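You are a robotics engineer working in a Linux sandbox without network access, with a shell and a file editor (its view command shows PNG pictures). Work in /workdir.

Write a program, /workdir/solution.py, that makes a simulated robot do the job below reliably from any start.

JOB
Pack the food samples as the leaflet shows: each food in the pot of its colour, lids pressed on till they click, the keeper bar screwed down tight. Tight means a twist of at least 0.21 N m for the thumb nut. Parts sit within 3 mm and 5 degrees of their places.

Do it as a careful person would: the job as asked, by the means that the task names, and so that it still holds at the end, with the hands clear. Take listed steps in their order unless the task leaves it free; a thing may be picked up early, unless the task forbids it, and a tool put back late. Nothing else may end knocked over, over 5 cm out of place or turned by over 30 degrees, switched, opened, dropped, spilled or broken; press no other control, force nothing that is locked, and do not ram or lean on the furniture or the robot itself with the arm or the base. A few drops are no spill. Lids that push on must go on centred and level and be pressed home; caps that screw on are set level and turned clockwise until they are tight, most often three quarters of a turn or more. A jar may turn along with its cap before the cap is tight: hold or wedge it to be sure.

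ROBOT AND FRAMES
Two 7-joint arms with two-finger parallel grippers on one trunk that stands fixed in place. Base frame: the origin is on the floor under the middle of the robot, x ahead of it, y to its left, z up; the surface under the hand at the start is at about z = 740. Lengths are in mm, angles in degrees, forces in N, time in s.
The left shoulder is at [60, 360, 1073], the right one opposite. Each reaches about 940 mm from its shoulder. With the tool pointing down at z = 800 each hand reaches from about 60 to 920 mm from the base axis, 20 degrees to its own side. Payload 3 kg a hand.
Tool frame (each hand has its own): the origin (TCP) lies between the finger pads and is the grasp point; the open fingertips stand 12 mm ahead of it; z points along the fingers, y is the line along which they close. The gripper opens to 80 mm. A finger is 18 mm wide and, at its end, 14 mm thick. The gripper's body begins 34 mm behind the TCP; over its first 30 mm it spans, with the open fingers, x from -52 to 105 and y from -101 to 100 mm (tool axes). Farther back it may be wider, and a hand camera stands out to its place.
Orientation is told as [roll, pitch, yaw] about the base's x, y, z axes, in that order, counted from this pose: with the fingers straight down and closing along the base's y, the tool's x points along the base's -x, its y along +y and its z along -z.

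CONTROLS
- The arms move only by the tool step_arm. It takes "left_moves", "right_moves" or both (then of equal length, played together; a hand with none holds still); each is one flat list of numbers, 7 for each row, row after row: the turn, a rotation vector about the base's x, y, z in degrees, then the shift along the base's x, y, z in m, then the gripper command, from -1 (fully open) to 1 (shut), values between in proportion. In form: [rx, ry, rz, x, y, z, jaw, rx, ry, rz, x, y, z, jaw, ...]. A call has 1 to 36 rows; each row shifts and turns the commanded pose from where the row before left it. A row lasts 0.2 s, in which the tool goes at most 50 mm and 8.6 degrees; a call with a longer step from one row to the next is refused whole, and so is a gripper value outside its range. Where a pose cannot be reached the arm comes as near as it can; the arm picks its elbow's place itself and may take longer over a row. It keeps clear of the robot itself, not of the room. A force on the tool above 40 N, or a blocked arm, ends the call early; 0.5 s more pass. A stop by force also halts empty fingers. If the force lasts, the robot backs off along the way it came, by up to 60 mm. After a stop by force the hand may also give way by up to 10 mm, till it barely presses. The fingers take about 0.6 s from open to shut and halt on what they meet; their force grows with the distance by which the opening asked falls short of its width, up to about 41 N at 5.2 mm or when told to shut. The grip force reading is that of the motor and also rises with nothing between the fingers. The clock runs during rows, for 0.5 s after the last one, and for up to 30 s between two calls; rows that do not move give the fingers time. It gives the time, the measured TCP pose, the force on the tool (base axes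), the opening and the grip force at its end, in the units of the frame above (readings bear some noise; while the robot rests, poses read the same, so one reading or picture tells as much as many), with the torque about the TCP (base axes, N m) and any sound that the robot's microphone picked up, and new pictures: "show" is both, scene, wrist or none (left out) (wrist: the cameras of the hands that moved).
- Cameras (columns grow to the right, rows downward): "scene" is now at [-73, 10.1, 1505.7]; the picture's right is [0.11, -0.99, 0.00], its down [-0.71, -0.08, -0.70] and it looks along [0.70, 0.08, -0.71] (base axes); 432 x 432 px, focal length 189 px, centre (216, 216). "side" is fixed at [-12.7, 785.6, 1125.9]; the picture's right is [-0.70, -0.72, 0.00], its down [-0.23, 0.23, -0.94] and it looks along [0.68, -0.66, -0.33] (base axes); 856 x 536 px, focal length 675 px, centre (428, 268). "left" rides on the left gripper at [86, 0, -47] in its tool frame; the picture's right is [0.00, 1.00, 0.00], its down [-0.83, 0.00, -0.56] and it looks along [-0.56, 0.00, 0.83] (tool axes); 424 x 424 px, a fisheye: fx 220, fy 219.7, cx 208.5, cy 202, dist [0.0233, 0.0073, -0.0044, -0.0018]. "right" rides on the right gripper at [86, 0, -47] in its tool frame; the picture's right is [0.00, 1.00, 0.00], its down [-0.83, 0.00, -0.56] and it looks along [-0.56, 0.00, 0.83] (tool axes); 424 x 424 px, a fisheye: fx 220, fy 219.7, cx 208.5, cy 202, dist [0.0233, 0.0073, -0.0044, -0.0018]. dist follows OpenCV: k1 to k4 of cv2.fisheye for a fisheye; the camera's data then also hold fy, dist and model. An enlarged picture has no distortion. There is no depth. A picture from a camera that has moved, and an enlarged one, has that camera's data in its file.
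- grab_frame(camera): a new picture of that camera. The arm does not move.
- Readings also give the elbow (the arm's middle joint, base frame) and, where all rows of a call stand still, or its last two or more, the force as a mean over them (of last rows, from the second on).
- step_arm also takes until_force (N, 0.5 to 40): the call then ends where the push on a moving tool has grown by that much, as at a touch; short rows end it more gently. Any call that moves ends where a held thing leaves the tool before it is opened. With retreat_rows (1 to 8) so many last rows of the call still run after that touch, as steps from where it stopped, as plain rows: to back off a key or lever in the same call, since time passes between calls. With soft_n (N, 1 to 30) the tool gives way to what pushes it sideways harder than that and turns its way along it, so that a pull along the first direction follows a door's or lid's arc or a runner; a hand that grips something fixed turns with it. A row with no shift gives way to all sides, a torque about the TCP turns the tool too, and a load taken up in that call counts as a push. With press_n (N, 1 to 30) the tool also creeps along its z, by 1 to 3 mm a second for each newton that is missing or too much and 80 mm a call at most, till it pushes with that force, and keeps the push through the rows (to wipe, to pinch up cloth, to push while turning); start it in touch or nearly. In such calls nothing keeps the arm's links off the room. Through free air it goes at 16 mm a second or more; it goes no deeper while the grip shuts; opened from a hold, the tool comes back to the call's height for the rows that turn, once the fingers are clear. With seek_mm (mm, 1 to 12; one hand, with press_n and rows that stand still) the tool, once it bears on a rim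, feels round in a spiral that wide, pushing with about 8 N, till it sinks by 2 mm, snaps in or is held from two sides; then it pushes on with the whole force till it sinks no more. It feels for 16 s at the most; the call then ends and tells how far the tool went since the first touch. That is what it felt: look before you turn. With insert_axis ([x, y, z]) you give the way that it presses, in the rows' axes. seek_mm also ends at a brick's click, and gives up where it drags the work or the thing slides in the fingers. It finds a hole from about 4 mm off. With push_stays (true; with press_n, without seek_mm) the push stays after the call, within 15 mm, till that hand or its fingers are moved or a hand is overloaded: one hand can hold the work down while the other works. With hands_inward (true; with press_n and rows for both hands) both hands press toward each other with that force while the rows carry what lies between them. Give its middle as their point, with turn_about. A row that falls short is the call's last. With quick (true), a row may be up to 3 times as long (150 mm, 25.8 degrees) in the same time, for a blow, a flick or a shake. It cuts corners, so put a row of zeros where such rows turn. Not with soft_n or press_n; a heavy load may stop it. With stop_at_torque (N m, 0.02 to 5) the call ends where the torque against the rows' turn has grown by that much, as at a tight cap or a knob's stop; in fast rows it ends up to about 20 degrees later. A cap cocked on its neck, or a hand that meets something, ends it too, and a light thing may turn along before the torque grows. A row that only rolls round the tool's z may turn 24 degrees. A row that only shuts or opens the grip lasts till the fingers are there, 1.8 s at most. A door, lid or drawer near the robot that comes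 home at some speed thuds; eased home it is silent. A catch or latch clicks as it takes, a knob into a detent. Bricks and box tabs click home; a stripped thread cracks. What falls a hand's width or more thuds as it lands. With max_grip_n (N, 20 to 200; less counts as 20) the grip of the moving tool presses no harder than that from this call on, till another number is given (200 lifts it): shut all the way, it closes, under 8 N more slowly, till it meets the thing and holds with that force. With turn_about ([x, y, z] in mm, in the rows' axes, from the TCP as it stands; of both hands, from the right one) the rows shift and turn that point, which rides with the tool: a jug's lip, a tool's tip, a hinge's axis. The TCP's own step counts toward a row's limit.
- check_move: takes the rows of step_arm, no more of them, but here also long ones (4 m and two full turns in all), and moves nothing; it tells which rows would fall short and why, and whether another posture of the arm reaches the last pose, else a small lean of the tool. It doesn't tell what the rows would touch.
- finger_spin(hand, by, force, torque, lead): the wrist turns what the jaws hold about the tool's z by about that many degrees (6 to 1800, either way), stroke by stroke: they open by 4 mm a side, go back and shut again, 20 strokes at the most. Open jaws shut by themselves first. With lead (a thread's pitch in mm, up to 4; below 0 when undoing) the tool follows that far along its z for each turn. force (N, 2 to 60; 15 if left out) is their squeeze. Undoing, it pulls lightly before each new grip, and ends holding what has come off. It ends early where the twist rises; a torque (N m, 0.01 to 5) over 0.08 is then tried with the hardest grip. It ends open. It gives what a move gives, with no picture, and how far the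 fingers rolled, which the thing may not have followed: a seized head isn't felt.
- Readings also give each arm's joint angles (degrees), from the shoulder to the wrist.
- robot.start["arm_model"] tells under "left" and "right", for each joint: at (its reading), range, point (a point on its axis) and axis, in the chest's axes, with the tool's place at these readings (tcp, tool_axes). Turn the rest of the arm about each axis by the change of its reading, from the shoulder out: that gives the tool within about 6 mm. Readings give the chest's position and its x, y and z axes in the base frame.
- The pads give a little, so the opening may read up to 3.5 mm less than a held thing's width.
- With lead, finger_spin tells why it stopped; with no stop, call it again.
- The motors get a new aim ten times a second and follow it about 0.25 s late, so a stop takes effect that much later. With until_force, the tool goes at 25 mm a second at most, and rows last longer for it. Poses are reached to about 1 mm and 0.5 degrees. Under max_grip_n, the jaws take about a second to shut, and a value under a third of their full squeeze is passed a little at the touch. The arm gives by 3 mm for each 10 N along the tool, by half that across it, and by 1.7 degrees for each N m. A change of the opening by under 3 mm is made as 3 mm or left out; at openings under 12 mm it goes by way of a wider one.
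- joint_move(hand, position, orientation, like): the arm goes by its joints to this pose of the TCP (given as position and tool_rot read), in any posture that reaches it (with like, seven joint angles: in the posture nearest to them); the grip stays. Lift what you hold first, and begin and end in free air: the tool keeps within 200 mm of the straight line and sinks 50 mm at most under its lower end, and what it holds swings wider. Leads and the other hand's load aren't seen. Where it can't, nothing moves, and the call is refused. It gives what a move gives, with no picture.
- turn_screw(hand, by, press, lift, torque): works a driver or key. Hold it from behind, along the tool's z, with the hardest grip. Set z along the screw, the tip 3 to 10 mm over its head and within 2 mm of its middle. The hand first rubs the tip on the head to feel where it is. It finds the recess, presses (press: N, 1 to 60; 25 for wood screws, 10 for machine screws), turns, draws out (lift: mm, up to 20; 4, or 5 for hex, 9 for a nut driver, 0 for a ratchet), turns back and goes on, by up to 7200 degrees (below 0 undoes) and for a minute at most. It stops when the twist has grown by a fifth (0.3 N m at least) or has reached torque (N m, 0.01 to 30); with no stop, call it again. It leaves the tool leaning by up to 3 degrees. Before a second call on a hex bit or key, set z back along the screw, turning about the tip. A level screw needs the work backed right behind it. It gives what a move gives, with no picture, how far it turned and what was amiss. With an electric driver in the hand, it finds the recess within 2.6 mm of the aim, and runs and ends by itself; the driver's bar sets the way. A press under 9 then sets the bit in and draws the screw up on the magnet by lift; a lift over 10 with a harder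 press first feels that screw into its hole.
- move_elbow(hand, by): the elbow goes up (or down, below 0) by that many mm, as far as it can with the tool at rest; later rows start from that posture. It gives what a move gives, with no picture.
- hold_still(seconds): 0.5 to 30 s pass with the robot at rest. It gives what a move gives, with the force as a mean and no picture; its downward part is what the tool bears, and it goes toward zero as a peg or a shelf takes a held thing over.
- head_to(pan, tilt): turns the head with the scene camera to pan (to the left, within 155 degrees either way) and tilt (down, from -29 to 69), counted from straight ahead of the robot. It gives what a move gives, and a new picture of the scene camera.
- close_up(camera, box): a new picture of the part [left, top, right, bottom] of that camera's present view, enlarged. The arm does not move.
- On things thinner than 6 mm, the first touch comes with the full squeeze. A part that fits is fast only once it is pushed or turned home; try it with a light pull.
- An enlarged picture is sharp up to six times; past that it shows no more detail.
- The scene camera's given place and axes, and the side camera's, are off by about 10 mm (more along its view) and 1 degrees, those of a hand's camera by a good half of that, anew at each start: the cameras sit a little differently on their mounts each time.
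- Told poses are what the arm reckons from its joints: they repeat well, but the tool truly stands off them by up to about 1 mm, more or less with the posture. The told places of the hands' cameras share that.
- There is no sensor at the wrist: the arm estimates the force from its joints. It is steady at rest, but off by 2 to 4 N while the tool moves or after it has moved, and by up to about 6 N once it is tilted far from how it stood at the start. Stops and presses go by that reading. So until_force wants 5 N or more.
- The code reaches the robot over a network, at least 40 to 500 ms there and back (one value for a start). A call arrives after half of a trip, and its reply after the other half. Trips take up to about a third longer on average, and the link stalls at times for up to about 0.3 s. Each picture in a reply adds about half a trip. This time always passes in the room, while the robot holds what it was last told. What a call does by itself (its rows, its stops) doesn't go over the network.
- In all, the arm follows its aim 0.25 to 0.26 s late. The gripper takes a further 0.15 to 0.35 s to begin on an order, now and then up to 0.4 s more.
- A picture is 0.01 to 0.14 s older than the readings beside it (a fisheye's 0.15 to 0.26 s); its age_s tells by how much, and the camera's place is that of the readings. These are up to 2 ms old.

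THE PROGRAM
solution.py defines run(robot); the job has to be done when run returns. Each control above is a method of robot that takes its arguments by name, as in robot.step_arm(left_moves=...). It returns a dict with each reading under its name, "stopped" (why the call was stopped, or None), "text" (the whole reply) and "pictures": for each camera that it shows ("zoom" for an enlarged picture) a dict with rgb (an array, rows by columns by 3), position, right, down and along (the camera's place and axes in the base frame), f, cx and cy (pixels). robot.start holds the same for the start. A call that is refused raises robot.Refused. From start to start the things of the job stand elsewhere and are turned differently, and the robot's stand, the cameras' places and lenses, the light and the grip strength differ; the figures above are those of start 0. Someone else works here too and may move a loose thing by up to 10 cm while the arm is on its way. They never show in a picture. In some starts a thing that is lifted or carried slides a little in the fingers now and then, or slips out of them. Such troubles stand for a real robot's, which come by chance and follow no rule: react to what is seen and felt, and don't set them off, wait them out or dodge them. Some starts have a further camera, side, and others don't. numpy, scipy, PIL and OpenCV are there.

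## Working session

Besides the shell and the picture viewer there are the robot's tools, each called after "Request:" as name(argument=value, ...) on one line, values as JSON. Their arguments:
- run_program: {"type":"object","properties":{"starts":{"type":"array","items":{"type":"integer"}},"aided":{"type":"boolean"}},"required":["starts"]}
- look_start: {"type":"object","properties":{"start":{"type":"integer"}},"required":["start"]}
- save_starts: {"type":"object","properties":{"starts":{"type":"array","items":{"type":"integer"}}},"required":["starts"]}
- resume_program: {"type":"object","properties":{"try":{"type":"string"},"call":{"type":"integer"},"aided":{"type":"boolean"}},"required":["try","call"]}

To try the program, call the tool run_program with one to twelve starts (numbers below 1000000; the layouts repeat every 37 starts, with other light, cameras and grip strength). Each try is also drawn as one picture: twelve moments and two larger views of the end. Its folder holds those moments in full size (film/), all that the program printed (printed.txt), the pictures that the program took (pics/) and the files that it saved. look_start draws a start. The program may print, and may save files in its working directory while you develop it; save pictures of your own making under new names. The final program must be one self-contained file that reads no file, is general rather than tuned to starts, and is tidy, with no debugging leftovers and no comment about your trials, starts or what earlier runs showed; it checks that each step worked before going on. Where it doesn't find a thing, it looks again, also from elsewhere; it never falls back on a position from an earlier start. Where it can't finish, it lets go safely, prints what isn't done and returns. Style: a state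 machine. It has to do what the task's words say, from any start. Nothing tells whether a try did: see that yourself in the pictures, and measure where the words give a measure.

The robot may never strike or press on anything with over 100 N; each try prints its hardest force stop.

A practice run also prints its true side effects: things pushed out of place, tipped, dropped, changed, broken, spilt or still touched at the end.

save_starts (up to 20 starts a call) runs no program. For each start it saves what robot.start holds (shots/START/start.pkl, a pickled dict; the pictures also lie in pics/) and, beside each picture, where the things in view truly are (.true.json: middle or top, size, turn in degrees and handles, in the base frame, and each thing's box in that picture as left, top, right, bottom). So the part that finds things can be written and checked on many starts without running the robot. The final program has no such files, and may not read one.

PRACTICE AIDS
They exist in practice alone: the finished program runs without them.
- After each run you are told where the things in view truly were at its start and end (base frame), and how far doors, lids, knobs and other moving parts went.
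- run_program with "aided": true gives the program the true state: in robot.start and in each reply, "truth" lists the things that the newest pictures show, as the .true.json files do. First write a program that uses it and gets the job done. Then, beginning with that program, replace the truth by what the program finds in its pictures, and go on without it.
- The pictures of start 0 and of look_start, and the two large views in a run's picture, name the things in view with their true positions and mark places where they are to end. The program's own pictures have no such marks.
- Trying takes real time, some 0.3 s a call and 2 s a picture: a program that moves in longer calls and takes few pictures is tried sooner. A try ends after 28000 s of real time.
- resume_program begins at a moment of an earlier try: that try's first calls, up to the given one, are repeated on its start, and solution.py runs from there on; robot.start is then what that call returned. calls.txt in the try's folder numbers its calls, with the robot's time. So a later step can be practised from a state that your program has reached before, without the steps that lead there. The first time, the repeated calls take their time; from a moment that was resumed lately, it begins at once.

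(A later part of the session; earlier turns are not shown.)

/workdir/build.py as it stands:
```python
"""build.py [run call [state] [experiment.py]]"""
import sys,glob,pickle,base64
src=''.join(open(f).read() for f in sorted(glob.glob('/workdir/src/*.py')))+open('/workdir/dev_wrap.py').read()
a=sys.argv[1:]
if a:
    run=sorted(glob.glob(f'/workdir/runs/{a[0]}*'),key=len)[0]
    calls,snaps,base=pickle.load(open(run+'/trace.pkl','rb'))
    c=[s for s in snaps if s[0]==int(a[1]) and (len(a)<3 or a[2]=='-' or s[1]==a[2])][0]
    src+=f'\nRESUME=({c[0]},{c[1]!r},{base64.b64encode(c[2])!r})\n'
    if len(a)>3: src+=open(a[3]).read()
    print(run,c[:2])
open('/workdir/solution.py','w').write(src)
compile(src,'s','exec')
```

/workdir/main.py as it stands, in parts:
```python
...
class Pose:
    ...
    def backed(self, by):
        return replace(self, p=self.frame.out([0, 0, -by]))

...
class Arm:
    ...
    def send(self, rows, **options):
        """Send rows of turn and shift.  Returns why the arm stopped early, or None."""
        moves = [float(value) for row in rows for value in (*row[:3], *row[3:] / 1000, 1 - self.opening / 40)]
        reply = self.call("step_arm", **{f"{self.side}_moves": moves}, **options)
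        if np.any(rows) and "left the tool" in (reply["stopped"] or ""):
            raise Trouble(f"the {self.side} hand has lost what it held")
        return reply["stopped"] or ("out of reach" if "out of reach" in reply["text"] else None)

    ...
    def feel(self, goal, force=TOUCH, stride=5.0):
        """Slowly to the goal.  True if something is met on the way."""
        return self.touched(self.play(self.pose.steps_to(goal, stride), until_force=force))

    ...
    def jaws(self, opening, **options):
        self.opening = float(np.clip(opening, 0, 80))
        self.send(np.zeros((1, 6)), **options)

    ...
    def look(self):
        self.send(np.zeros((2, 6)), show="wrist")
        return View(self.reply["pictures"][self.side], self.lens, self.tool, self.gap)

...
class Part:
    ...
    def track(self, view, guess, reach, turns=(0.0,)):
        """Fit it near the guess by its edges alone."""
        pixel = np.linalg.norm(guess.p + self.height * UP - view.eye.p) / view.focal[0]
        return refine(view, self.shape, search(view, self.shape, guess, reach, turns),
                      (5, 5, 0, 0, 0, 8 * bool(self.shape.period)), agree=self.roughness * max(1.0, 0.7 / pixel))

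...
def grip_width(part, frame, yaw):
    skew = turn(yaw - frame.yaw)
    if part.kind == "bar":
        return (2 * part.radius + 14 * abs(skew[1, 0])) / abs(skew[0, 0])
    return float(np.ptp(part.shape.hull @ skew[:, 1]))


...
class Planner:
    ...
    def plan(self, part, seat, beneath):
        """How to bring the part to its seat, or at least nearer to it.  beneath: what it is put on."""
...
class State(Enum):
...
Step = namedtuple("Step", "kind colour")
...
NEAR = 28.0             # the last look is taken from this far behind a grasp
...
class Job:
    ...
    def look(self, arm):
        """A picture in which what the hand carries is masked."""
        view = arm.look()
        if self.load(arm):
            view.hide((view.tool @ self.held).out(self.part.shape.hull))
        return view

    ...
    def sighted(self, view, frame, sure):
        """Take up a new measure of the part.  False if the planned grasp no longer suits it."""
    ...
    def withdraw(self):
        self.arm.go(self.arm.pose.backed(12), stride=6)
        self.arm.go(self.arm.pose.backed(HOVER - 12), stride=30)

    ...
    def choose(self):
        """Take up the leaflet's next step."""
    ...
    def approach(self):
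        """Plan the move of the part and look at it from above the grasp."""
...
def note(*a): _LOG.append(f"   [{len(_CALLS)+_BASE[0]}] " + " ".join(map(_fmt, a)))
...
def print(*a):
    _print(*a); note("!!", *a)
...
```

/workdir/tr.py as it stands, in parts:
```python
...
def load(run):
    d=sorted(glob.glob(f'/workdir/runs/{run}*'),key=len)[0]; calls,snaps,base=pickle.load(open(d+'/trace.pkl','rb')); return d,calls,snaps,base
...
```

```bash
cd /workdir && grep -h " X \|<<" runs/035_start49/log.txt | cut -c1-220
```

```text
   [206] << step_arm stopped in row 1 (left hand): the held thing left the tool; the commanded pose is now the measured one
   [211] << step_arm stopped in row 1 (left hand): the held thing left the tool; the commanded pose is now the measured one
   [215] X corn 30.3 200 30.7 1.7/1.5 | 30.0 25.4/25.2 | 30.7 2.4/2.1 | 30.0 25.4/25.0 | 30.7 2.1/2.3
   [218] << step_arm stopped in row 1 (left hand): the held thing left the tool; the commanded pose is now the measured one
   [223] << step_arm stopped in row 1 (left hand): the held thing left the tool; the commanded pose is now the measured one
   [229] << step_arm stopped in row 1 (left hand): the held thing left the tool; the commanded pose is now the measured one
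   [230] X corn 30.3 20 30.0 25.2/25.4 | 30.7 2.6/2.1 | 30.0 25.8/25.1 | 30.7 2.3/2.3 | 30.0 25.1/25.7
   [245] X corn 29.7 200 30.7 2.9/3.0 | 30.7 3.0/2.6 | 30.7 3.0/2.4 | 30.7 3.0/2.3 | 30.7 3.3/2.2
   [260] X corn 29.7 20 30.7 2.8/2.1 | 30.7 2.3/2.7 | 30.7 2.8/2.3 | 30.7 3.1/2.5 | 30.7 3.0/3.1
   [275] X corn 29.1 200 30.7 5.1/5.4 | 30.5 7.7/7.7 | 30.5 7.6/6.8 | 30.5 7.9/7.8 | 30.5 7.8/7.6
   [290] X corn 29.1 20 30.5 7.3/7.4 | 30.5 6.9/7.9 | 30.5 7.4/7.5 | 30.5 7.2/7.3 | 30.5 7.9/8.0
   [305] X corn 28.5 200 30.5 8.1/7.9 | 30.5 6.9/7.6 | 30.5 7.6/7.6 | 30.5 7.4/7.6 | 30.5 8.5/7.8
   [320] X corn 28.5 20 30.5 7.7/7.8 | 30.5 8.3/7.5 | 30.5 8.2/7.8 | 30.5 7.8/8.6 | 30.5 8.3/7.4
   [335] X corn 27.9 200 30.2 10.2/10.7 | 30.2 10.6/10.2 | 30.2 10.5/10.1 | 30.2 11.1/10.5 | 30.2 10.6/10.4
   [350] X corn 27.9 20 30.2 10.0/10.9 | 30.2 9.9/10.3 | 30.2 10.0/10.0 | 30.2 10.5/10.4 | 30.2 10.3/10.1
   [383] X watermelon 23.3 200 24.0 1.9/2.3 | 23.8 1.5/2.7 | 22.8 5.0/5.4 | 22.8 4.7/4.7 | 24.0 2.3/3.1 | 24.0 2.4/2.8 | 24.0 2.7/2.7 | 24.0 2.8/2.8
   [407] X watermelon 23.3 20 24.0 2.6/2.3 | 24.0 3.7/2.8 | 24.0 2.4/2.3 | 24.0 2.9/2.4 | 24.0 2.6/2.3 | 24.0 3.3/2.6 | 24.0 3.0/3.3 | 24.0 2.7/2.6
   [409] << step_arm stopped in row 1 (right hand): the held thing left the tool; the commanded pose is now the measured one
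   [431] X watermelon 22.8 200 23.3 17.5/0.0 | 23.3 0.1/0.0 | 23.3 0.2/0.1 | 23.3 0.1/0.1 | 23.3 0.0/0.0 | 23.3 0.0/0.1 | 23.3 0.0/0.1 | 23.3 0.1/0.0
   [455] X watermelon 22.8 20 23.3 0.0/0.1 | 23.3 0.1/0.0 | 23.3 0.1/0.0 | 23.3 0.0/0.1 | 23.3 0.2/0.1 | 23.3 0.0/0.0 | 23.3 0.0/0.1 | 23.3 0.1/0.0
   [465] << step_arm stopped in row 1 (right hand): the held thing left the tool; the commanded pose is now the measured one
   [475] X chayote 22.9 200 20.9 21.3/21.3 | 22.8 0.5/0.3 | 22.8 0.0/0.0 | 22.8 0.0/0.0
   [487] X chayote 22.9 20 22.8 0.0/0.0 | 22.8 0.2/0.1 | 22.8 0.1/0.0 | 22.8 0.2/0.0
   [499] X chayote 22.4 200 22.6 1.6/1.0 | 22.8 1.0/0.2 | 22.8 0.2/0.0 | 22.8 0.2/0.0
   [511] X chayote 22.4 20 21.8 5.5/5.0 | 22.6 1.7/1.4 | 22.8 0.2/1.0 | 22.8 0.3/0.4
   [523] X chayote 21.9 200 22.6 1.8/1.1 | 22.3 2.7/2.3 | 20.4 22.6/22.2 | 21.6 4.8/5.1
   [535] X chayote 21.9 20 22.1 1.8/2.0 | 22.3 0.1/0.8 | 22.3 0.2/0.3 | 21.6 5.0/5.1
```

```bash
cd /workdir && cat > t23.py <<'E'
from tr import *
import sys
d,calls,snaps,base=load(sys.argv[1]); lo,hi=int(sys.argv[2]),int(sys.argv[3])
t=0;row=[]
for i,c in enumerate(calls):
    n=i+1+base
    side='left' if 'left_moves' in c[1] else 'right'
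    m=c[1].get(side+'_moves')
    dt=c[2]['time']-t; t=c[2]['time']
    if m is None or not lo<=n<=hi: continue
    row.append('%d a%.1f g%.1f F%4.1f dt%.1f%s'%(n,(1-m[-1])*40,c[2][side+'_finger_gap'],c[2][side+'_grasp_force'],dt,'*' if c[2]['stopped'] else ' '))
    if len(row)==3: print(' | '.join(row)); row=[]
E
python3 t23.py 035 201 275; echo; python3 t23.py 035 360 413; echo; python3 t23.py 035 464 535
```

```text
201 a34.8 g35.3 F 0.1 dt1.3  | 202 a30.3 g30.7 F 1.7 dt1.3  | 203 a30.3 g30.7 F 1.5 dt1.5 
204 a34.8 g34.8 F 0.1 dt1.1  | 205 a30.3 g30.0 F25.4 dt1.0  | 206 a30.3 g30.0 F25.2 dt0.7*
207 a34.8 g34.8 F 0.0 dt1.3  | 208 a30.3 g30.7 F 2.4 dt1.3  | 209 a30.3 g30.7 F 2.1 dt1.5 
210 a34.8 g34.8 F 0.1 dt1.3  | 211 a30.3 g30.0 F25.4 dt1.5* | 212 a30.3 g30.0 F25.0 dt1.5 
213 a34.8 g34.8 F 0.0 dt1.3  | 214 a30.3 g30.7 F 2.1 dt1.0  | 215 a30.3 g30.7 F 2.3 dt1.5 
216 a34.8 g34.8 F 0.1 dt1.3  | 217 a30.3 g30.0 F25.2 dt1.1  | 218 a30.3 g30.0 F25.4 dt0.7*
219 a34.8 g34.8 F 0.1 dt1.3  | 220 a30.3 g30.7 F 2.6 dt1.2  | 221 a30.3 g30.7 F 2.1 dt1.5 
222 a34.8 g34.8 F 0.0 dt1.3  | 223 a30.3 g30.0 F25.8 dt1.6* | 224 a30.3 g30.0 F25.1 dt1.5 
225 a34.8 g34.8 F 0.0 dt1.2  | 226 a30.3 g30.7 F 2.3 dt1.3  | 227 a30.3 g30.7 F 2.3 dt1.5 
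228 a34.8 g34.8 F 0.1 dt1.3  | 229 a30.3 g30.0 F25.1 dt1.4* | 230 a30.3 g30.0 F25.7 dt1.6 
231 a34.8 g34.8 F 0.1 dt1.2  | 232 a29.7 g30.7 F 2.9 dt1.8  | 233 a29.7 g30.7 F 3.0 dt1.5 
234 a34.8 g34.8 F 0.0 dt1.3  | 235 a29.7 g30.7 F 3.0 dt1.1  | 236 a29.7 g30.7 F 2.6 dt1.5 
237 a34.8 g34.8 F 0.1 dt1.1  | 238 a29.7 g30.7 F 3.0 dt1.2  | 239 a29.7 g30.7 F 2.4 dt1.5 
240 a34.8 g34.8 F 0.1 dt1.1  | 241 a29.7 g30.7 F 3.0 dt1.1  | 242 a29.7 g30.7 F 2.3 dt1.5 
243 a34.8 g34.8 F 0.1 dt1.1  | 244 a29.7 g30.7 F 3.3 dt1.1  | 245 a29.7 g30.7 F 2.2 dt1.5 
246 a34.8 g34.8 F 0.0 dt1.3  | 247 a29.7 g30.7 F 2.8 dt1.1  | 248 a29.7 g30.7 F 2.1 dt1.4 
249 a34.8 g34.8 F 0.1 dt1.3  | 250 a29.7 g30.7 F 2.3 dt1.3  | 251 a29.7 g30.7 F 2.7 dt1.5 
252 a34.8 g34.8 F 0.0 dt1.5  | 253 a29.7 g30.7 F 2.8 dt1.3  | 254 a29.7 g30.7 F 2.3 dt1.5 
255 a34.8 g34.8 F 0.1 dt1.1  | 256 a29.7 g30.7 F 3.1 dt1.4  | 257 a29.7 g30.7 F 2.5 dt1.6 
258 a34.8 g34.8 F 0.0 dt1.2  | 259 a29.7 g30.7 F 3.0 dt1.3  | 260 a29.7 g30.7 F 3.1 dt1.5 
261 a34.8 g34.8 F 0.1 dt1.1  | 262 a29.1 g30.7 F 5.1 dt1.1  | 263 a29.1 g30.7 F 5.4 dt1.5 
264 a34.8 g34.6 F 0.1 dt1.1  | 265 a29.1 g30.5 F 7.7 dt1.5  | 266 a29.1 g30.5 F 7.7 dt1.5 
267 a34.8 g34.3 F 0.0 dt1.2  | 268 a29.1 g30.5 F 7.6 dt1.1  | 269 a29.1 g30.5 F 6.8 dt1.5 
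270 a34.8 g34.3 F 0.1 dt1.3  | 271 a29.1 g30.5 F 7.9 dt1.1  | 272 a29.1 g30.5 F 7.8 dt1.5 
273 a34.8 g34.3 F 0.1 dt1.1  | 274 a29.1 g30.5 F 7.8 dt1.4  | 275 a29.1 g30.5 F 7.6 dt1.5 

360 a27.8 g28.3 F 0.1 dt1.3  | 361 a23.3 g24.0 F 1.9 dt1.1  | 362 a23.3 g24.0 F 2.3 dt1.5 
363 a27.8 g27.8 F 0.1 dt1.4  | 364 a23.3 g23.8 F 1.5 dt1.0  | 365 a23.3 g23.8 F 2.7 dt1.5 
366 a27.8 g27.6 F 0.1 dt1.3  | 367 a23.3 g22.8 F 5.0 dt1.5  | 368 a23.3 g22.8 F 5.4 dt1.5 
369 a27.8 g27.8 F 0.1 dt1.1  | 370 a23.3 g22.8 F 4.7 dt1.4  | 371 a23.3 g22.8 F 4.7 dt1.5 
372 a27.8 g27.8 F 0.2 dt1.3  | 373 a23.3 g23.5 F 2.3 dt1.1  | 374 a23.3 g24.0 F 3.1 dt1.5 
375 a27.8 g27.8 F 0.0 dt1.4  | 376 a23.3 g24.0 F 2.4 dt1.3  | 377 a23.3 g24.0 F 2.8 dt1.5 
378 a27.8 g27.8 F 0.1 dt1.3  | 379 a23.3 g24.0 F 2.7 dt1.1  | 380 a23.3 g24.0 F 2.7 dt1.5 
381 a27.8 g27.8 F 0.0 dt1.5  | 382 a23.3 g24.0 F 2.8 dt1.0  | 383 a23.3 g24.0 F 2.8 dt1.5 
384 a27.8 g27.8 F 0.1 dt1.4  | 385 a23.3 g24.0 F 2.6 dt1.1  | 386 a23.3 g24.0 F 2.3 dt1.5 
387 a27.8 g27.8 F 0.1 dt1.4  | 388 a23.3 g24.0 F 3.7 dt1.4  | 389 a23.3 g24.0 F 2.8 dt1.5 
390 a27.8 g27.8 F 0.1 dt1.4  | 391 a23.3 g24.0 F 2.4 dt1.1  | 392 a23.3 g24.0 F 2.3 dt1.5 
393 a27.8 g27.8 F 0.0 dt1.4  | 394 a23.3 g24.0 F 2.9 dt1.1  | 395 a23.3 g24.0 F 2.4 dt1.5 
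396 a27.8 g27.8 F 0.1 dt1.4  | 397 a23.3 g24.0 F 2.6 dt1.1  | 398 a23.3 g24.0 F 2.3 dt1.4 
399 a27.8 g27.8 F 0.1 dt1.4  | 400 a23.3 g24.0 F 3.3 dt1.3  | 401 a23.3 g24.0 F 2.6 dt1.5 
402 a27.8 g27.8 F 0.1 dt1.4  | 403 a23.3 g24.0 F 3.0 dt1.3  | 404 a23.3 g24.0 F 3.3 dt1.5 
405 a27.8 g27.8 F 0.0 dt1.4  | 406 a23.3 g24.0 F 2.7 dt1.1  | 407 a23.3 g24.0 F 2.6 dt1.5 
408 a27.8 g27.8 F 0.0 dt1.4  | 409 a22.8 g19.7 F17.5 dt1.4* | 410 a22.8 g23.3 F 0.0 dt1.5 
411 a27.8 g28.3 F 0.0 dt1.1  | 412 a22.8 g23.3 F 0.1 dt1.1  | 413 a22.8 g23.3 F 0.0 dt1.5 

464 a27.9 g28.3 F 0.0 dt1.3  | 465 a22.9 g20.9 F21.3 dt1.4* | 466 a22.9 g20.9 F21.3 dt1.5 
467 a27.9 g27.8 F 0.0 dt1.1  | 468 a22.9 g22.8 F 0.5 dt1.1  | 469 a22.9 g22.8 F 0.3 dt1.5 
470 a27.9 g27.8 F 0.1 dt1.3  | 471 a22.9 g22.8 F 0.0 dt1.3  | 472 a22.9 g22.8 F 0.0 dt1.5 
473 a27.9 g27.8 F 0.1 dt1.5  | 474 a22.9 g22.8 F 0.0 dt1.3  | 475 a22.9 g22.8 F 0.0 dt1.5 
476 a27.9 g27.8 F 0.0 dt1.0  | 477 a22.9 g22.8 F 0.0 dt1.1  | 478 a22.9 g22.8 F 0.0 dt1.5 
479 a27.9 g27.8 F 0.1 dt1.1  | 480 a22.9 g22.8 F 0.2 dt1.1  | 481 a22.9 g22.8 F 0.1 dt1.5 
482 a27.9 g27.8 F 0.0 dt1.0  | 483 a22.9 g22.8 F 0.1 dt1.3  | 484 a22.9 g22.8 F 0.0 dt1.5 
485 a27.9 g27.8 F 0.1 dt1.1  | 486 a22.9 g22.8 F 0.2 dt1.1  | 487 a22.9 g22.8 F 0.0 dt1.5 
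488 a27.9 g27.8 F 0.2 dt1.3  | 489 a22.4 g22.6 F 1.6 dt1.3  | 490 a22.4 g22.6 F 1.0 dt1.5 
491 a27.9 g27.6 F 0.1 dt1.1  | 492 a22.4 g22.8 F 1.0 dt1.0  | 493 a22.4 g22.8 F 0.2 dt1.5 
494 a27.9 g27.6 F 0.1 dt1.3  | 495 a22.4 g22.8 F 0.2 dt5.7  | 496 a22.4 g22.8 F 0.0 dt1.5 
497 a27.9 g27.8 F 0.0 dt1.3  | 498 a22.4 g22.8 F 0.2 dt5.7  | 499 a22.4 g22.8 F 0.0 dt1.5 
500 a27.9 g27.8 F 0.1 dt1.1  | 501 a22.4 g21.8 F 5.5 dt1.2  | 502 a22.4 g21.8 F 5.0 dt1.5 
503 a27.9 g27.8 F 0.0 dt1.1  | 504 a22.4 g22.6 F 1.7 dt1.1  | 505 a22.4 g22.6 F 1.4 dt1.5 
506 a27.9 g27.6 F 0.0 dt1.1  | 507 a22.4 g22.8 F 0.2 dt1.2  | 508 a22.4 g22.8 F 1.0 dt1.5 
509 a27.9 g27.6 F 0.0 dt1.1  | 510 a22.4 g22.8 F 0.3 dt5.7  | 511 a22.4 g22.8 F 0.4 dt1.4 
512 a27.9 g27.8 F 0.1 dt1.3  | 513 a21.9 g22.6 F 1.8 dt1.5  | 514 a21.9 g22.6 F 1.1 dt1.5 
515 a27.9 g27.6 F 0.0 dt1.1  | 516 a21.9 g22.3 F 2.7 dt1.3  | 517 a21.9 g22.3 F 2.3 dt1.4 
518 a27.9 g28.3 F 0.1 dt1.3  | 519 a21.9 g20.4 F22.6 dt1.3  | 520 a21.9 g20.4 F22.2 dt1.5 
521 a27.9 g28.3 F 0.0 dt1.1  | 522 a21.9 g21.6 F 4.8 dt1.3  | 523 a21.9 g21.6 F 5.1 dt1.5 
524 a27.9 g27.6 F 0.1 dt1.1  | 525 a21.9 g22.1 F 1.8 dt1.3  | 526 a21.9 g22.1 F 2.0 dt1.4 
527 a27.9 g28.1 F 0.0 dt1.1  | 528 a21.9 g22.3 F 0.1 dt5.7  | 529 a21.9 g22.3 F 0.8 dt1.5 
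530 a27.9 g28.3 F 0.0 dt1.3  | 531 a21.9 g22.3 F 0.2 dt5.7  | 532 a21.9 g22.3 F 0.3 dt1.5 
533 a27.9 g28.3 F 0.0 dt1.1  | 534 a21.9 g21.6 F 5.0 dt1.4  | 535 a21.9 g21.6 F 5.1 dt1.5 
```

```bash
cd /workdir && cat > x7.py <<'E'

def experiment(j,s):
    for colour,ds,reps in (('red',(3.0,3.5,4.0),10),('green',(3.0,3.5,4.0),10),('white',(3.5,4.5),8),('yellow',np.arange(-0.6,2.3,0.2),8),('orange',np.arange(-0.6,2.5,0.4),8)):
        j.todo=[Step('food',colour)]; j.choose()
        while j.approach() is not State.GRASP: pass
        a=j.arm; part=j.part
        a.feel(j.plan.pick.backed(NEAR)); v=a.look(); fit=part.track(v,part.frame,4); j.sighted(v,fit.frame,True)
        a.feel(j.plan.pick); w=grip_width(part,part.frame,j.plan.pick.yaw)
        for d in ds:
            out=[]
            for r in range(reps):
                a.jaws(w+(17,5,9,12.3)[r%4],max_grip_n=200); a.jaws(w-d); f=a.squeeze; a.send(np.zeros((1,6)))
                out.append('%.1f %.0f/%.0f'%(a.gap,f,a.squeeze))
            note('X',part.name,'%.1f'%(w-d),' | '.join(out))
        a.jaws(w+12); j.withdraw()
E
python3 build.py 034_start49 195 CHOOSE x7.py
```

```text
/workdir/runs/034_start49 (195, 'CHOOSE')
```

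Request:
resume_program(try="runs/034_start49", call=195)

```text
start 49: the program ran to its end; ended at 1392 s after 825 calls; force stops 0; side effects: none; picture: runs/036_start49/film.png
truly, at the start (base frame, mm): sample carrier middle [682.0, 58.0, 782.0], turned -89.0 degrees; white sample pot middle [815.0, 307.0, 762.0], turned 96.0 degrees; rice ball middle [518.0, -289.0, 756.0], turned -80.0 degrees; brown sample pot middle [729.0, 260.0, 762.0], turned 162.0 degrees; chicken bite middle [593.0, -222.0, 755.0], turned -66.0 degrees; orange sample pot middle [937.0, 364.0, 762.0], turned -88.0 degrees; carrot round middle [528.0, -146.0, 755.0], turned -94.0 degrees; yellow sample pot middle [830.0, 165.0, 762.0], turned 70.0 degrees; small corn round middle [523.0, -217.0, 754.0], turned -87.0 degrees; green sample pot middle [623.0, 431.0, 762.0], turned -53.0 degrees; chayote cube middle [598.0, -151.0, 755.0], turned -73.0 degrees; red sample pot middle [728.0, 361.0, 762.0], turned 92.0 degrees; watermelon cube middle [588.0, -294.0, 755.0], turned -59.0 degrees; keeper bar middle [748.0, -221.0, 757.0], turned -74.0 degrees; pot lid middle [519.0, 317.0, 747.0], turned 34.0 degrees; pot lid middle [772.0, 479.0, 747.0], turned -140.0 degrees
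truly, at the end (base frame, mm): sample carrier middle [682.0, 58.0, 782.0], turned -89.0 degrees; white sample pot middle [727.0, 140.0, 769.0], turned 128.0 degrees; rice ball middle [518.0, -289.0, 756.0], turned -80.0 degrees; brown sample pot middle [728.0, 60.0, 769.0], turned 159.0 degrees; chicken bite middle [593.0, -222.0, 755.0], turned -66.0 degrees; orange sample pot middle [730.0, -23.0, 769.0], turned -71.0 degrees; carrot round middle [528.0, -146.0, 755.0], turned -90.0 degrees; yellow sample pot middle [634.0, 138.0, 769.0], turned 67.0 degrees; small corn round middle [523.0, -217.0, 754.0], turned -88.0 degrees; green sample pot middle [637.0, 57.0, 769.0], turned 148.0 degrees; chayote cube middle [598.0, -150.0, 755.0], turned -74.0 degrees; red sample pot middle [639.0, -26.0, 769.0], turned 94.0 degrees; watermelon cube middle [588.0, -294.0, 755.0], turned -58.0 degrees; keeper bar middle [748.0, -221.0, 757.0], turned -74.0 degrees; pot lid middle [519.0, 317.0, 747.0], turned 34.0 degrees; pot lid middle [772.0, 479.0, 747.0], turned -140.0 degrees
```

```bash
cd /workdir && grep -h " X " runs/036_start49/log.txt | cut -c10-220
```

```text
X watermelon 20.3 22.1 10/10 | 22.1 10/10 | 22.1 10/10 | 22.1 10/10 | 22.3 8/8 | 22.1 10/10 | 22.1 10/10 | 22.3 8/7 | 22.3 9/9 | 22.1 10/10
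X watermelon 19.8 22.1 10/11 | 22.1 11/12 | 22.1 12/12 | 22.1 11/11 | 22.1 11/11 | 22.1 12/13 | 22.1 11/10 | 22.1 12/11 | 22.1 11/11 | 22.1 12/12
X watermelon 19.3 21.8 13/12 | 21.8 13/12 | 21.8 13/13 | 21.8 13/12 | 21.8 12/12 | 21.8 12/13 | 21.8 12/12 | 21.8 12/12 | 22.1 11/11 | 21.8 13/12
X chayote 20.4 22.6 11/11 | 22.6 11/11 | 22.6 12/12 | 22.8 10/10 | 22.6 11/11 | 22.8 10/9 | 22.6 11/11 | 22.6 11/12 | 22.6 11/11 | 22.6 11/11
X chayote 19.9 22.3 12/12 | 22.3 12/13 | 22.6 10/10 | 22.6 11/10 | 22.6 11/11 | 22.6 10/10 | 22.6 10/10 | 22.3 13/12 | 22.6 11/10 | 22.3 12/13
X chayote 19.4 22.3 14/15 | 22.3 12/12 | 22.3 13/13 | 22.3 13/13 | 22.3 13/14 | 22.3 15/15 | 22.3 13/13 | 22.3 14/14 | 22.6 14/12 | 22.3 14/14
X rice 26.4 28.1 9/10 | 28.1 9/10 | 28.1 9/9 | 28.1 9/9 | 28.1 9/9 | 28.1 9/9 | 28.3 7/8 | 28.1 9/10
X rice 25.4 27.8 12/12 | 27.6 12/12 | 27.6 12/12 | 27.8 12/12 | 27.6 12/12 | 27.6 12/12 | 27.6 12/12 | 27.6 12/12
X corn 30.9 31.2 0/0 | 31.2 0/0 | 31.2 0/0 | 31.2 0/0 | 31.2 0/0 | 31.2 0/0 | 31.2 0/0 | 31.2 0/0
X corn 30.7 30.2 0/0 | 30.5 0/0 | 30.5 0/0 | 30.5 0/0 | 30.5 0/0 | 30.5 0/0 | 30.5 0/0 | 30.5 0/0
X corn 30.5 30.5 0/0 | 30.5 0/0 | 30.5 0/0 | 30.5 0/0 | 30.5 0/0 | 30.5 0/0 | 30.5 0/0 | 30.5 0/0
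X corn 30.3 30.5 0/0 | 30.5 0/0 | 30.5 0/0 | 30.5 0/0 | 30.5 0/0 | 30.5 0/0 | 30.5 0/0 | 30.5 0/0
X corn 30.1 30.5 0/0 | 30.5 0/0 | 30.5 0/0 | 30.5 0/0 | 30.5 0/0 | 30.5 0/0 | 30.5 0/0 | 30.5 0/0
X corn 29.9 30.5 0/0 | 30.5 0/0 | 30.5 0/0 | 30.5 0/0 | 30.5 0/0 | 30.5 0/0 | 30.5 0/0 | 30.5 0/0
X corn 29.7 30.0 2/2 | 29.3 25/24 | 29.3 26/25 | 29.3 25/26 | 29.3 25/25 | 29.3 25/25 | 29.3 25/25 | 29.3 25/25
X corn 29.5 30.0 2/3 | 30.0 2/3 | 30.0 3/3 | 30.0 3/3 | 30.0 4/3 | 30.0 3/3 | 30.0 3/3 | 30.0 2/2
X corn 29.3 30.0 2/3 | 30.0 2/3 | 30.0 3/3 | 30.0 2/3 | 30.0 3/2 | 30.0 3/3 | 30.0 2/2 | 30.0 3/3
X corn 29.1 30.0 3/2 | 30.0 2/2 | 30.0 2/2 | 30.0 2/3 | 30.0 3/3 | 30.0 2/3 | 30.0 2/3 | 30.0 2/3
X corn 28.9 30.0 4/3 | 30.0 4/3 | 30.0 4/3 | 30.0 3/2 | 30.0 3/4 | 30.0 11/4 | 30.0 3/3 | 30.0 3/4
X corn 28.7 29.8 6/6 | 29.8 10/6 | 29.8 5/6 | 29.8 10/6 | 29.8 5/5 | 29.8 6/5 | 29.8 6/6 | 29.8 6/5
X corn 28.5 29.8 5/6 | 29.8 8/5 | 29.8 8/6 | 29.8 10/6 | 29.8 6/6 | 29.8 5/6 | 29.8 6/6 | 29.8 11/5
X corn 28.3 29.8 7/7 | 29.8 8/8 | 29.8 8/8 | 29.8 8/8 | 29.8 7/8 | 29.8 8/8 | 29.8 8/8 | 29.8 8/7
X corn 28.1 29.8 6/6 | 29.8 6/6 | 29.8 6/6 | 29.8 5/5 | 29.8 5/6 | 29.8 5/5 | 29.8 6/6 | 29.8 5/6
X carrot 27.1 26.6 0/0 | 26.6 0/0 | 26.6 0/0 | 26.9 0/0 | 26.6 0/0 | 26.6 0/0 | 26.9 0/0 | 26.9 0/0
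X carrot 26.7 26.9 0/0 | 26.9 0/0 | 26.9 0/0 | 26.9 0/0 | 26.9 0/0 | 26.9 0/0 | 26.9 0/0 | 26.9 0/0
X carrot 26.3 26.9 0/0 | 26.9 0/0 | 26.9 0/0 | 26.9 0/0 | 26.9 0/0 | 26.9 0/0 | 26.9 0/0 | 26.9 0/0
X carrot 25.9 26.4 2/2 | 25.4 25/25 | 26.4 2/2 | 25.4 26/25 | 26.4 2/2 | 25.4 25/25 | 26.4 2/2 | 26.4 0/0
X carrot 25.5 26.2 2/2 | 26.2 3/2 | 26.2 2/2 | 25.9 3/2 | 25.4 26/27 | 25.9 2/2 | 25.2 26/26 | 25.9 2/1
X carrot 25.1 25.9 3/3 | 25.9 3/3 | 25.9 3/3 | 25.9 3/3 | 25.9 3/3 | 25.9 3/2 | 25.9 3/3 | 25.9 2/3
X carrot 24.7 25.9 5/6 | 25.9 6/5 | 25.9 6/5 | 25.9 6/6 | 25.9 5/6 | 25.9 6/6 | 25.9 11/6 | 25.9 5/6
 X carrot 24.3 25.9 5/5 | 25.9 6/5 | 25.9 6/5 | 25.9 5/6 | 25.9 5/5 | 25.9 5/5 | 25.9 6/5 | 25.9 6/6
```

```bash
cd /workdir && for s in 61 38 48 39; do echo "== $s"; sed -n '/\] SPIN/,$p' runs/034_start$s/log.txt | grep -v "carrier 4 \|RECOVER\|CHOOSE" | cut -c1-170 | head -42; done
```

```text
== 61
[659] SPIN  t=1172
   [660] spin 691.00 7 [755.5  85.6 826.4] 44.90
   [661] spin 600.00 6 [754.9  85.7 825.1] 44.90
   [662] spin 599.00 8 [754.3  85.5 822.6] 44.90
   [663] << finger_spin the twist at the wrist rose to the torque asked for
   [663] spin 215.00 7 [754.8  86.  822.6] 44.90
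[663] TIGHTEN  t=1414
   [679] stroke 62.50 42.60 [ 0.1   0.08  0.03 -0.06 -0.02 -0.06 -0.07 -0.11] 0.09 4.80 [755.1  85.3 819. ] 0 0
   [693] stroke 42.60 22.70 [0.1  0.14 0.11 0.04 0.02 0.17 0.14 0.18] 0.15 6.10 [755.1  85.1 818.3] 0 0
   [709] stroke 22.70 2.60 [-0.03 -0.02  0.22  0.19  0.19  0.33  0.19  0.25] 0.28 9.80 [756.3  86.  817.9] 0 0
   [714] << step_arm None heard: pop, pop, pop, pop, pop
   [716] << step_arm None heard: snap, snap, snap, snap, snap
   [717] << step_arm None heard: pop
   [718] << step_arm None heard: snap
   [719] stroke 2.60 -1.30 [0.38 0.63] 0.47 9.90 [754.   86.7 818.1] 6 6
   [721] << step_arm stopped in row 1 (left hand): the force on the tool changed by as much as was asked; the commanded pose now lies on the row's line, as far along as t
   [731] << step_arm None heard: pop
   [732] << step_arm None heard: pop
   [732] stroke -1.30 -18.30 [0.02 0.19 0.22 0.32 0.24 0.33 0.57] 0.60 18.40 [754.1  86.8 818.1] 8 6
   [733] << step_arm None heard: snap
   [736] << step_arm None heard: snap
[736] PRESS_AGAIN  t=1492
   [736] !! press_again: a lid cannot be reached
[736] PRESS_AGAIN  t=1492
   [736] !! press_again: a lid cannot be reached
[736] PRESS_AGAIN  t=1492
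   [736] !! press_again: a lid cannot be reached
[736] PRESS_AGAIN  t=1492
   [736] !! press_again: a lid cannot be reached
[736] PRESS_AGAIN  t=1492
   [736] !! press_again: a lid cannot be reached
[736] PRESS_AGAIN  t=1492
   [736] !! press_again: a lid cannot be reached
[736] PRESS_AGAIN  t=1492
   [736] !! press_again: a lid cannot be reached
[736] PRESS_AGAIN  t=1492
   [736] !! press_again: a lid cannot be reached
[736] PRESS_AGAIN  t=1492
   [736] !! press_again: a lid cannot be reached
[736] GIVE_UP  t=1492
   [736] !! not done: lid pressed home, lid pressed home, lid pressed home, lid pressed home, lid pressed home, lid pressed home
== 38
[642] SPIN  t=1137
   [643] spin 720.00 5 [770.4  69.2 825.5] 45.20
   [644] spin 720.00 5 [770.3  69.1 823.4] 44.90
   [645] << finger_spin the twist at the wrist rose to the torque asked for
   [645] spin 636.00 7 [770.   69.  821.7] 44.70
[645] TIGHTEN  t=1313
   [662] stroke 61.60 41.50 [ 0.07  0.06  0.14  0.05 -0.01  0.05  0.02  0.19] 0.12 2.70 [771.7  69.9 821. ] 0 0
   [675] << step_arm None heard: pop
   [676] << step_arm None heard: snap
   [678] stroke 41.40 21.00 [-0.02 -0.11  0.12  0.08  0.    0.13  0.11  0.12] 0.15 2.20 [770.3  69.1 818.6] 1 1
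   [693] stroke 21.10 1.40 [0.06 0.03 0.08 0.12 0.28 0.33 0.2  0.18] 0.20 4.80 [770.2  69.6 818.3] 1 1
   [707] << step_arm None heard: pop
   [708] << step_arm None heard: snap
   [708] stroke 1.40 -16.00 [0.07 0.03 0.09 0.15 0.32 0.51 0.59] 0.56 7.80 [769.9  71.5 818.3] 2 2
   [713] << step_arm None heard: pop
   [715] << step_arm None heard: snap
   [720] << step_arm None heard: pop
   [721] << step_arm None heard: snap
   [723] << step_arm None heard: pop
   [724] stroke -16.00 -35.70 [ 0.55 -0.01  0.16  0.02  0.05 -0.03  0.34  0.27] 0.31 11.20 [770.   71.3 818.3] 5 4
   [726] << step_arm stopped in row 1 (left hand): the force on the tool changed by as much as was asked; the commanded pose now lies on the row's line, as far along as t
   [727] << step_arm None heard: pop
   [730] << step_arm None heard: snap, snap
   [737] << step_arm None heard: pop
   [738] << step_arm None heard: pop, snap
   [738] stroke -35.70 -56.30 [0.13 0.27 0.36 0.45 0.43 0.4  0.39 0.52] 0.51 15.10 [770.7  70.6 818. ] 8 7
   [741] << step_arm None heard: pop
   [742] << step_arm None heard: snap, snap
[742] PRESS_AGAIN  t=1412
   [745] << step_arm stopped in row 21 (left hand): the force on the tool changed by as much as was asked; the commanded pose now lies on the row's line, as far along as 
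   [745] pressed again [ 0.05 -0.28  0.4 ] [-0.2 -0.5  2.6] popheard: snap, snapheard: pop, pop, pop
   [746] << step_arm None heard: snap, snap, snap
[747] PRESS_AGAIN  t=1425
   [750] << step_arm None heard: pop, pop, pop
   [750] !! press_again: a lid is not on its pot
   [752] << step_arm None heard: snap, snap, snap
[752] PRESS_AGAIN  t=1436
   [755] << step_arm None heard: pop, pop, pop
   [755] !! press_again: a lid is not on its pot
   [756] << step_arm None heard: snap
   [757] << step_arm None heard: snap, snap
[757] PRESS_AGAIN  t=1448
== 48
[548] SPIN  t=928
   [549] spin 720.00 6 [607.1 142.7 827. ] 44.80
   [550] spin 720.00 6 [607.3 142.9 824.6] 44.80
   [551] << finger_spin the twist at the wrist rose to the torque asked for
   [551] spin 654.00 9 [606.9 142.  822.1] 44.80
[551] TIGHTEN  t=1122
   [567] << step_arm None heard: pop, pop, pop, pop, pop
   [568] << step_arm None heard: snap, snap, snap, snap, snap
   [568] stroke 216.50 196.70 [-0.15 -0.26 -0.03 -0.17 -0.13 -0.03 -0.17  0.03] 0.21 6.70 [608.4 144.1 820.4] 5 5
   [583] stroke 196.80 177.30 [0.06 0.07 0.01 0.12 0.27 0.27 0.1  0.1 ] 0.08 6.50 [605.3 143.3 817.8] 5 5
   [599] stroke 177.30 156.90 [-0.24 -0.01  0.12  0.21  0.18  0.18  0.21  0.05] 0.11 8.80 [608.4 142.  817.7] 5 5
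   [612] << step_arm None heard: pop, pop
   [613] << step_arm None heard: snap
   [614] << step_arm None heard: snap, pop
   [615] stroke 156.90 137.90 [0.33 0.19 0.28 0.43 0.45 0.3  0.46 0.49] 0.41 14.90 [606.  141.7 817.9] 8 7
   [617] << step_arm stopped in row 1 (right hand): the force on the tool changed by as much as was asked; the commanded pose now lies on the row's line, as far along as 
   [618] << step_arm None heard: pop, snap
   [619] << step_arm None heard: pop
   [620] << step_arm None heard: snap, snap
   [628] << step_arm None heard: pop, pop
   [629] stroke 137.90 117.40 [0.07 0.24 0.23 0.26 0.15 0.32 0.34 0.5 ] 0.59 22.60 [605.9 141.1 817.9] 12 10
   [633] << step_arm None heard: snap, snap
   [634] << step_arm stopped in row 1 (right hand): the force on the tool passed its limit at 40 N (the readings are from after the stop); the commanded pose is now the m
   [635] << step_arm None heard: snap, snap
   [636] << step_arm None heard: pop, pop
   [641] << step_arm None heard: snap, snap
   [642] << step_arm None heard: pop, pop
   [643] << step_arm None heard: snap, snap
   [645] << step_arm None heard: pop, pop
   [645] stroke 117.40 97.10 [ 0.3   0.13  0.31  0.2   0.17  0.08  0.03 -0.04] -0.02 5.40 [607.7 143.1 817.6] 20 18
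   [648] << step_arm stopped in row 1 (right hand): the force on the tool changed by as much as was asked; the commanded pose now lies on the row's line, as far along as 
   [659] << step_arm None heard: snap, snap
   [660] << step_arm None heard: pop
   [660] stroke 97.10 77.10 [0.36 0.27 0.43 0.51 0.48 0.52 0.47 0.59] 0.54 6.60 [608.9 143.9 817.6] 21 20
   [663] << step_arm None heard: snap
   [665] << step_arm None heard: pop, pop
   [667] << step_arm None heard: snap, snap
   [668] << step_arm None heard: pop, pop
   [669] << step_arm None heard: snap, snap
   [675] << step_arm None heard: pop, pop, pop, pop
   [676] << step_arm None heard: snap, snap
   [676] stroke 77.10 57.20 [0.53 0.32 0.27 0.16 0.34 0.41 0.41 0.29] 0.42 11.70 [608.6 145.8 817.5] 29 27
== 39
[656] SPIN  t=1114
   [657] spin 720.00 5 [623.1 102.5 825.2] 44.90
   [658] spin 720.00 5 [622.7 102.5 824.2] 44.90
   [659] << finger_spin the twist at the wrist rose to the torque asked for
   [659] spin 625.00 8 [621.8 101.8 822.8] 44.90
[659] TIGHTEN  t=1297
   [674] stroke 59.30 39.40 [ 0.03  0.21  0.06  0.09  0.1   0.04 -0.01 -0.04] -0.03 2.50 [624.2 101.3 818.5] 0 0
   [690] stroke 39.30 19.20 [ 0.08 -0.05 -0.08  0.01 -0.02  0.   -0.01  0.02] 0.08 5.30 [622.5 101.6 818.3] 0 0
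   [706] stroke 19.20 -0.70 [-0.02 -0.12 -0.1  -0.06  0.04 -0.03  0.23 -0.05] 0.19 10.20 [623.5 101.8 818.3] 0 0
   [708] << step_arm stopped in row 1 (left hand): the force on the tool changed by as much as was asked; the commanded pose now lies on the row's line, as far along as t
   [720] stroke -0.70 -20.20 [0.07 0.15 0.38 0.33 0.04 0.1  0.01 0.16] 0.07 17.70 [623.5 101.5 818.3] 0 0
   [722] << step_arm stopped in row 1 (left hand): the force on the tool changed by as much as was asked; the commanded pose now lies on the row's line, as far along as t
   [734] stroke -20.20 -40.10 [0.14 0.1  0.16 0.2  0.16 0.25 0.21 0.27] 0.23 3.70 [623.3 101.4 817.8] 0 0
   [739] << step_arm None heard: pop, pop, pop, pop, pop, pop
   [741] << step_arm None heard: snap, snap, snap, snap, snap, snap
   [749] << step_arm None heard: pop, pop
   [750] stroke -40.10 -59.10 [0.   0.39 0.43 0.12 0.15 0.17 0.4  0.47] 0.46 8.00 [622.9  99.7 818.1] 8 6
   [752] << step_arm stopped in row 1 (left hand): the force on the tool changed by as much as was asked; the commanded pose now lies on the row's line, as far along as t
   [753] << step_arm None heard: pop
   [755] << step_arm None heard: snap, snap
   [758] << step_arm None heard: snap
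   [763] << step_arm None heard: pop, pop, pop
   [764] << step_arm None heard: snap, snap, snap
   [764] stroke -59.10 -80.30 [0.22 0.3  0.14 0.29 0.21 0.24 0.25 0.29] 0.30 12.90 [622.1  98.6 818.1] 12 12
   [769] << step_arm None heard: pop, pop
   [771] << step_arm None heard: snap, snap
   [779] << step_arm None heard: pop
   [780] stroke -80.30 -100.10 [0.02 0.08 0.13 0.17 0.14 0.1  0.29 0.11] 0.31 20.30 [619.9 100.2 817.8] 15 14
   [785] << step_arm None heard: snap
   [795] << step_arm None heard: pop, pop, pop, pop
   [796] << step_arm None heard: snap, snap, snap, snap
   [796] stroke -100.10 -120.10 [0.2  0.29 0.35 0.36 0.22 0.31 0.32 0.39] 0.47 27.10 [618.7 101.8 817.9] 19 19
   [801] << step_arm stopped in row 1 (left hand): the force on the tool passed its limit at 61 N (the readings are from after the stop); the commanded pose is now the me
   [801] !! tighten: the jaws do not hold the thumb nut
   [802] << step_arm None heard: pop
   [803] << step_arm None heard: snap, snap, snap, snap, snap
[804] TIGHTEN  t=1432
   [805] << move_elbow None left hand out of reach, approached as far as the arm can: row 1
   [805] untwist left [ -4.4  25.6  31.1 111.8 -17.6  47.4 -83.9] [  6.6  23.4  19.1 112.1 -10.3  46.3 -88.7]
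   [810] << step_arm None heard: pop, pop, pop, pop
   [820] << step_arm None heard: snap, snap, snap, snap
   [821] stroke 59.30 39.20 [0.23 0.27 0.15 0.09 0.08 0.09 0.25 0.5 ] 0.46 5.30 [618.9 101.7 819.5] 4 4
```

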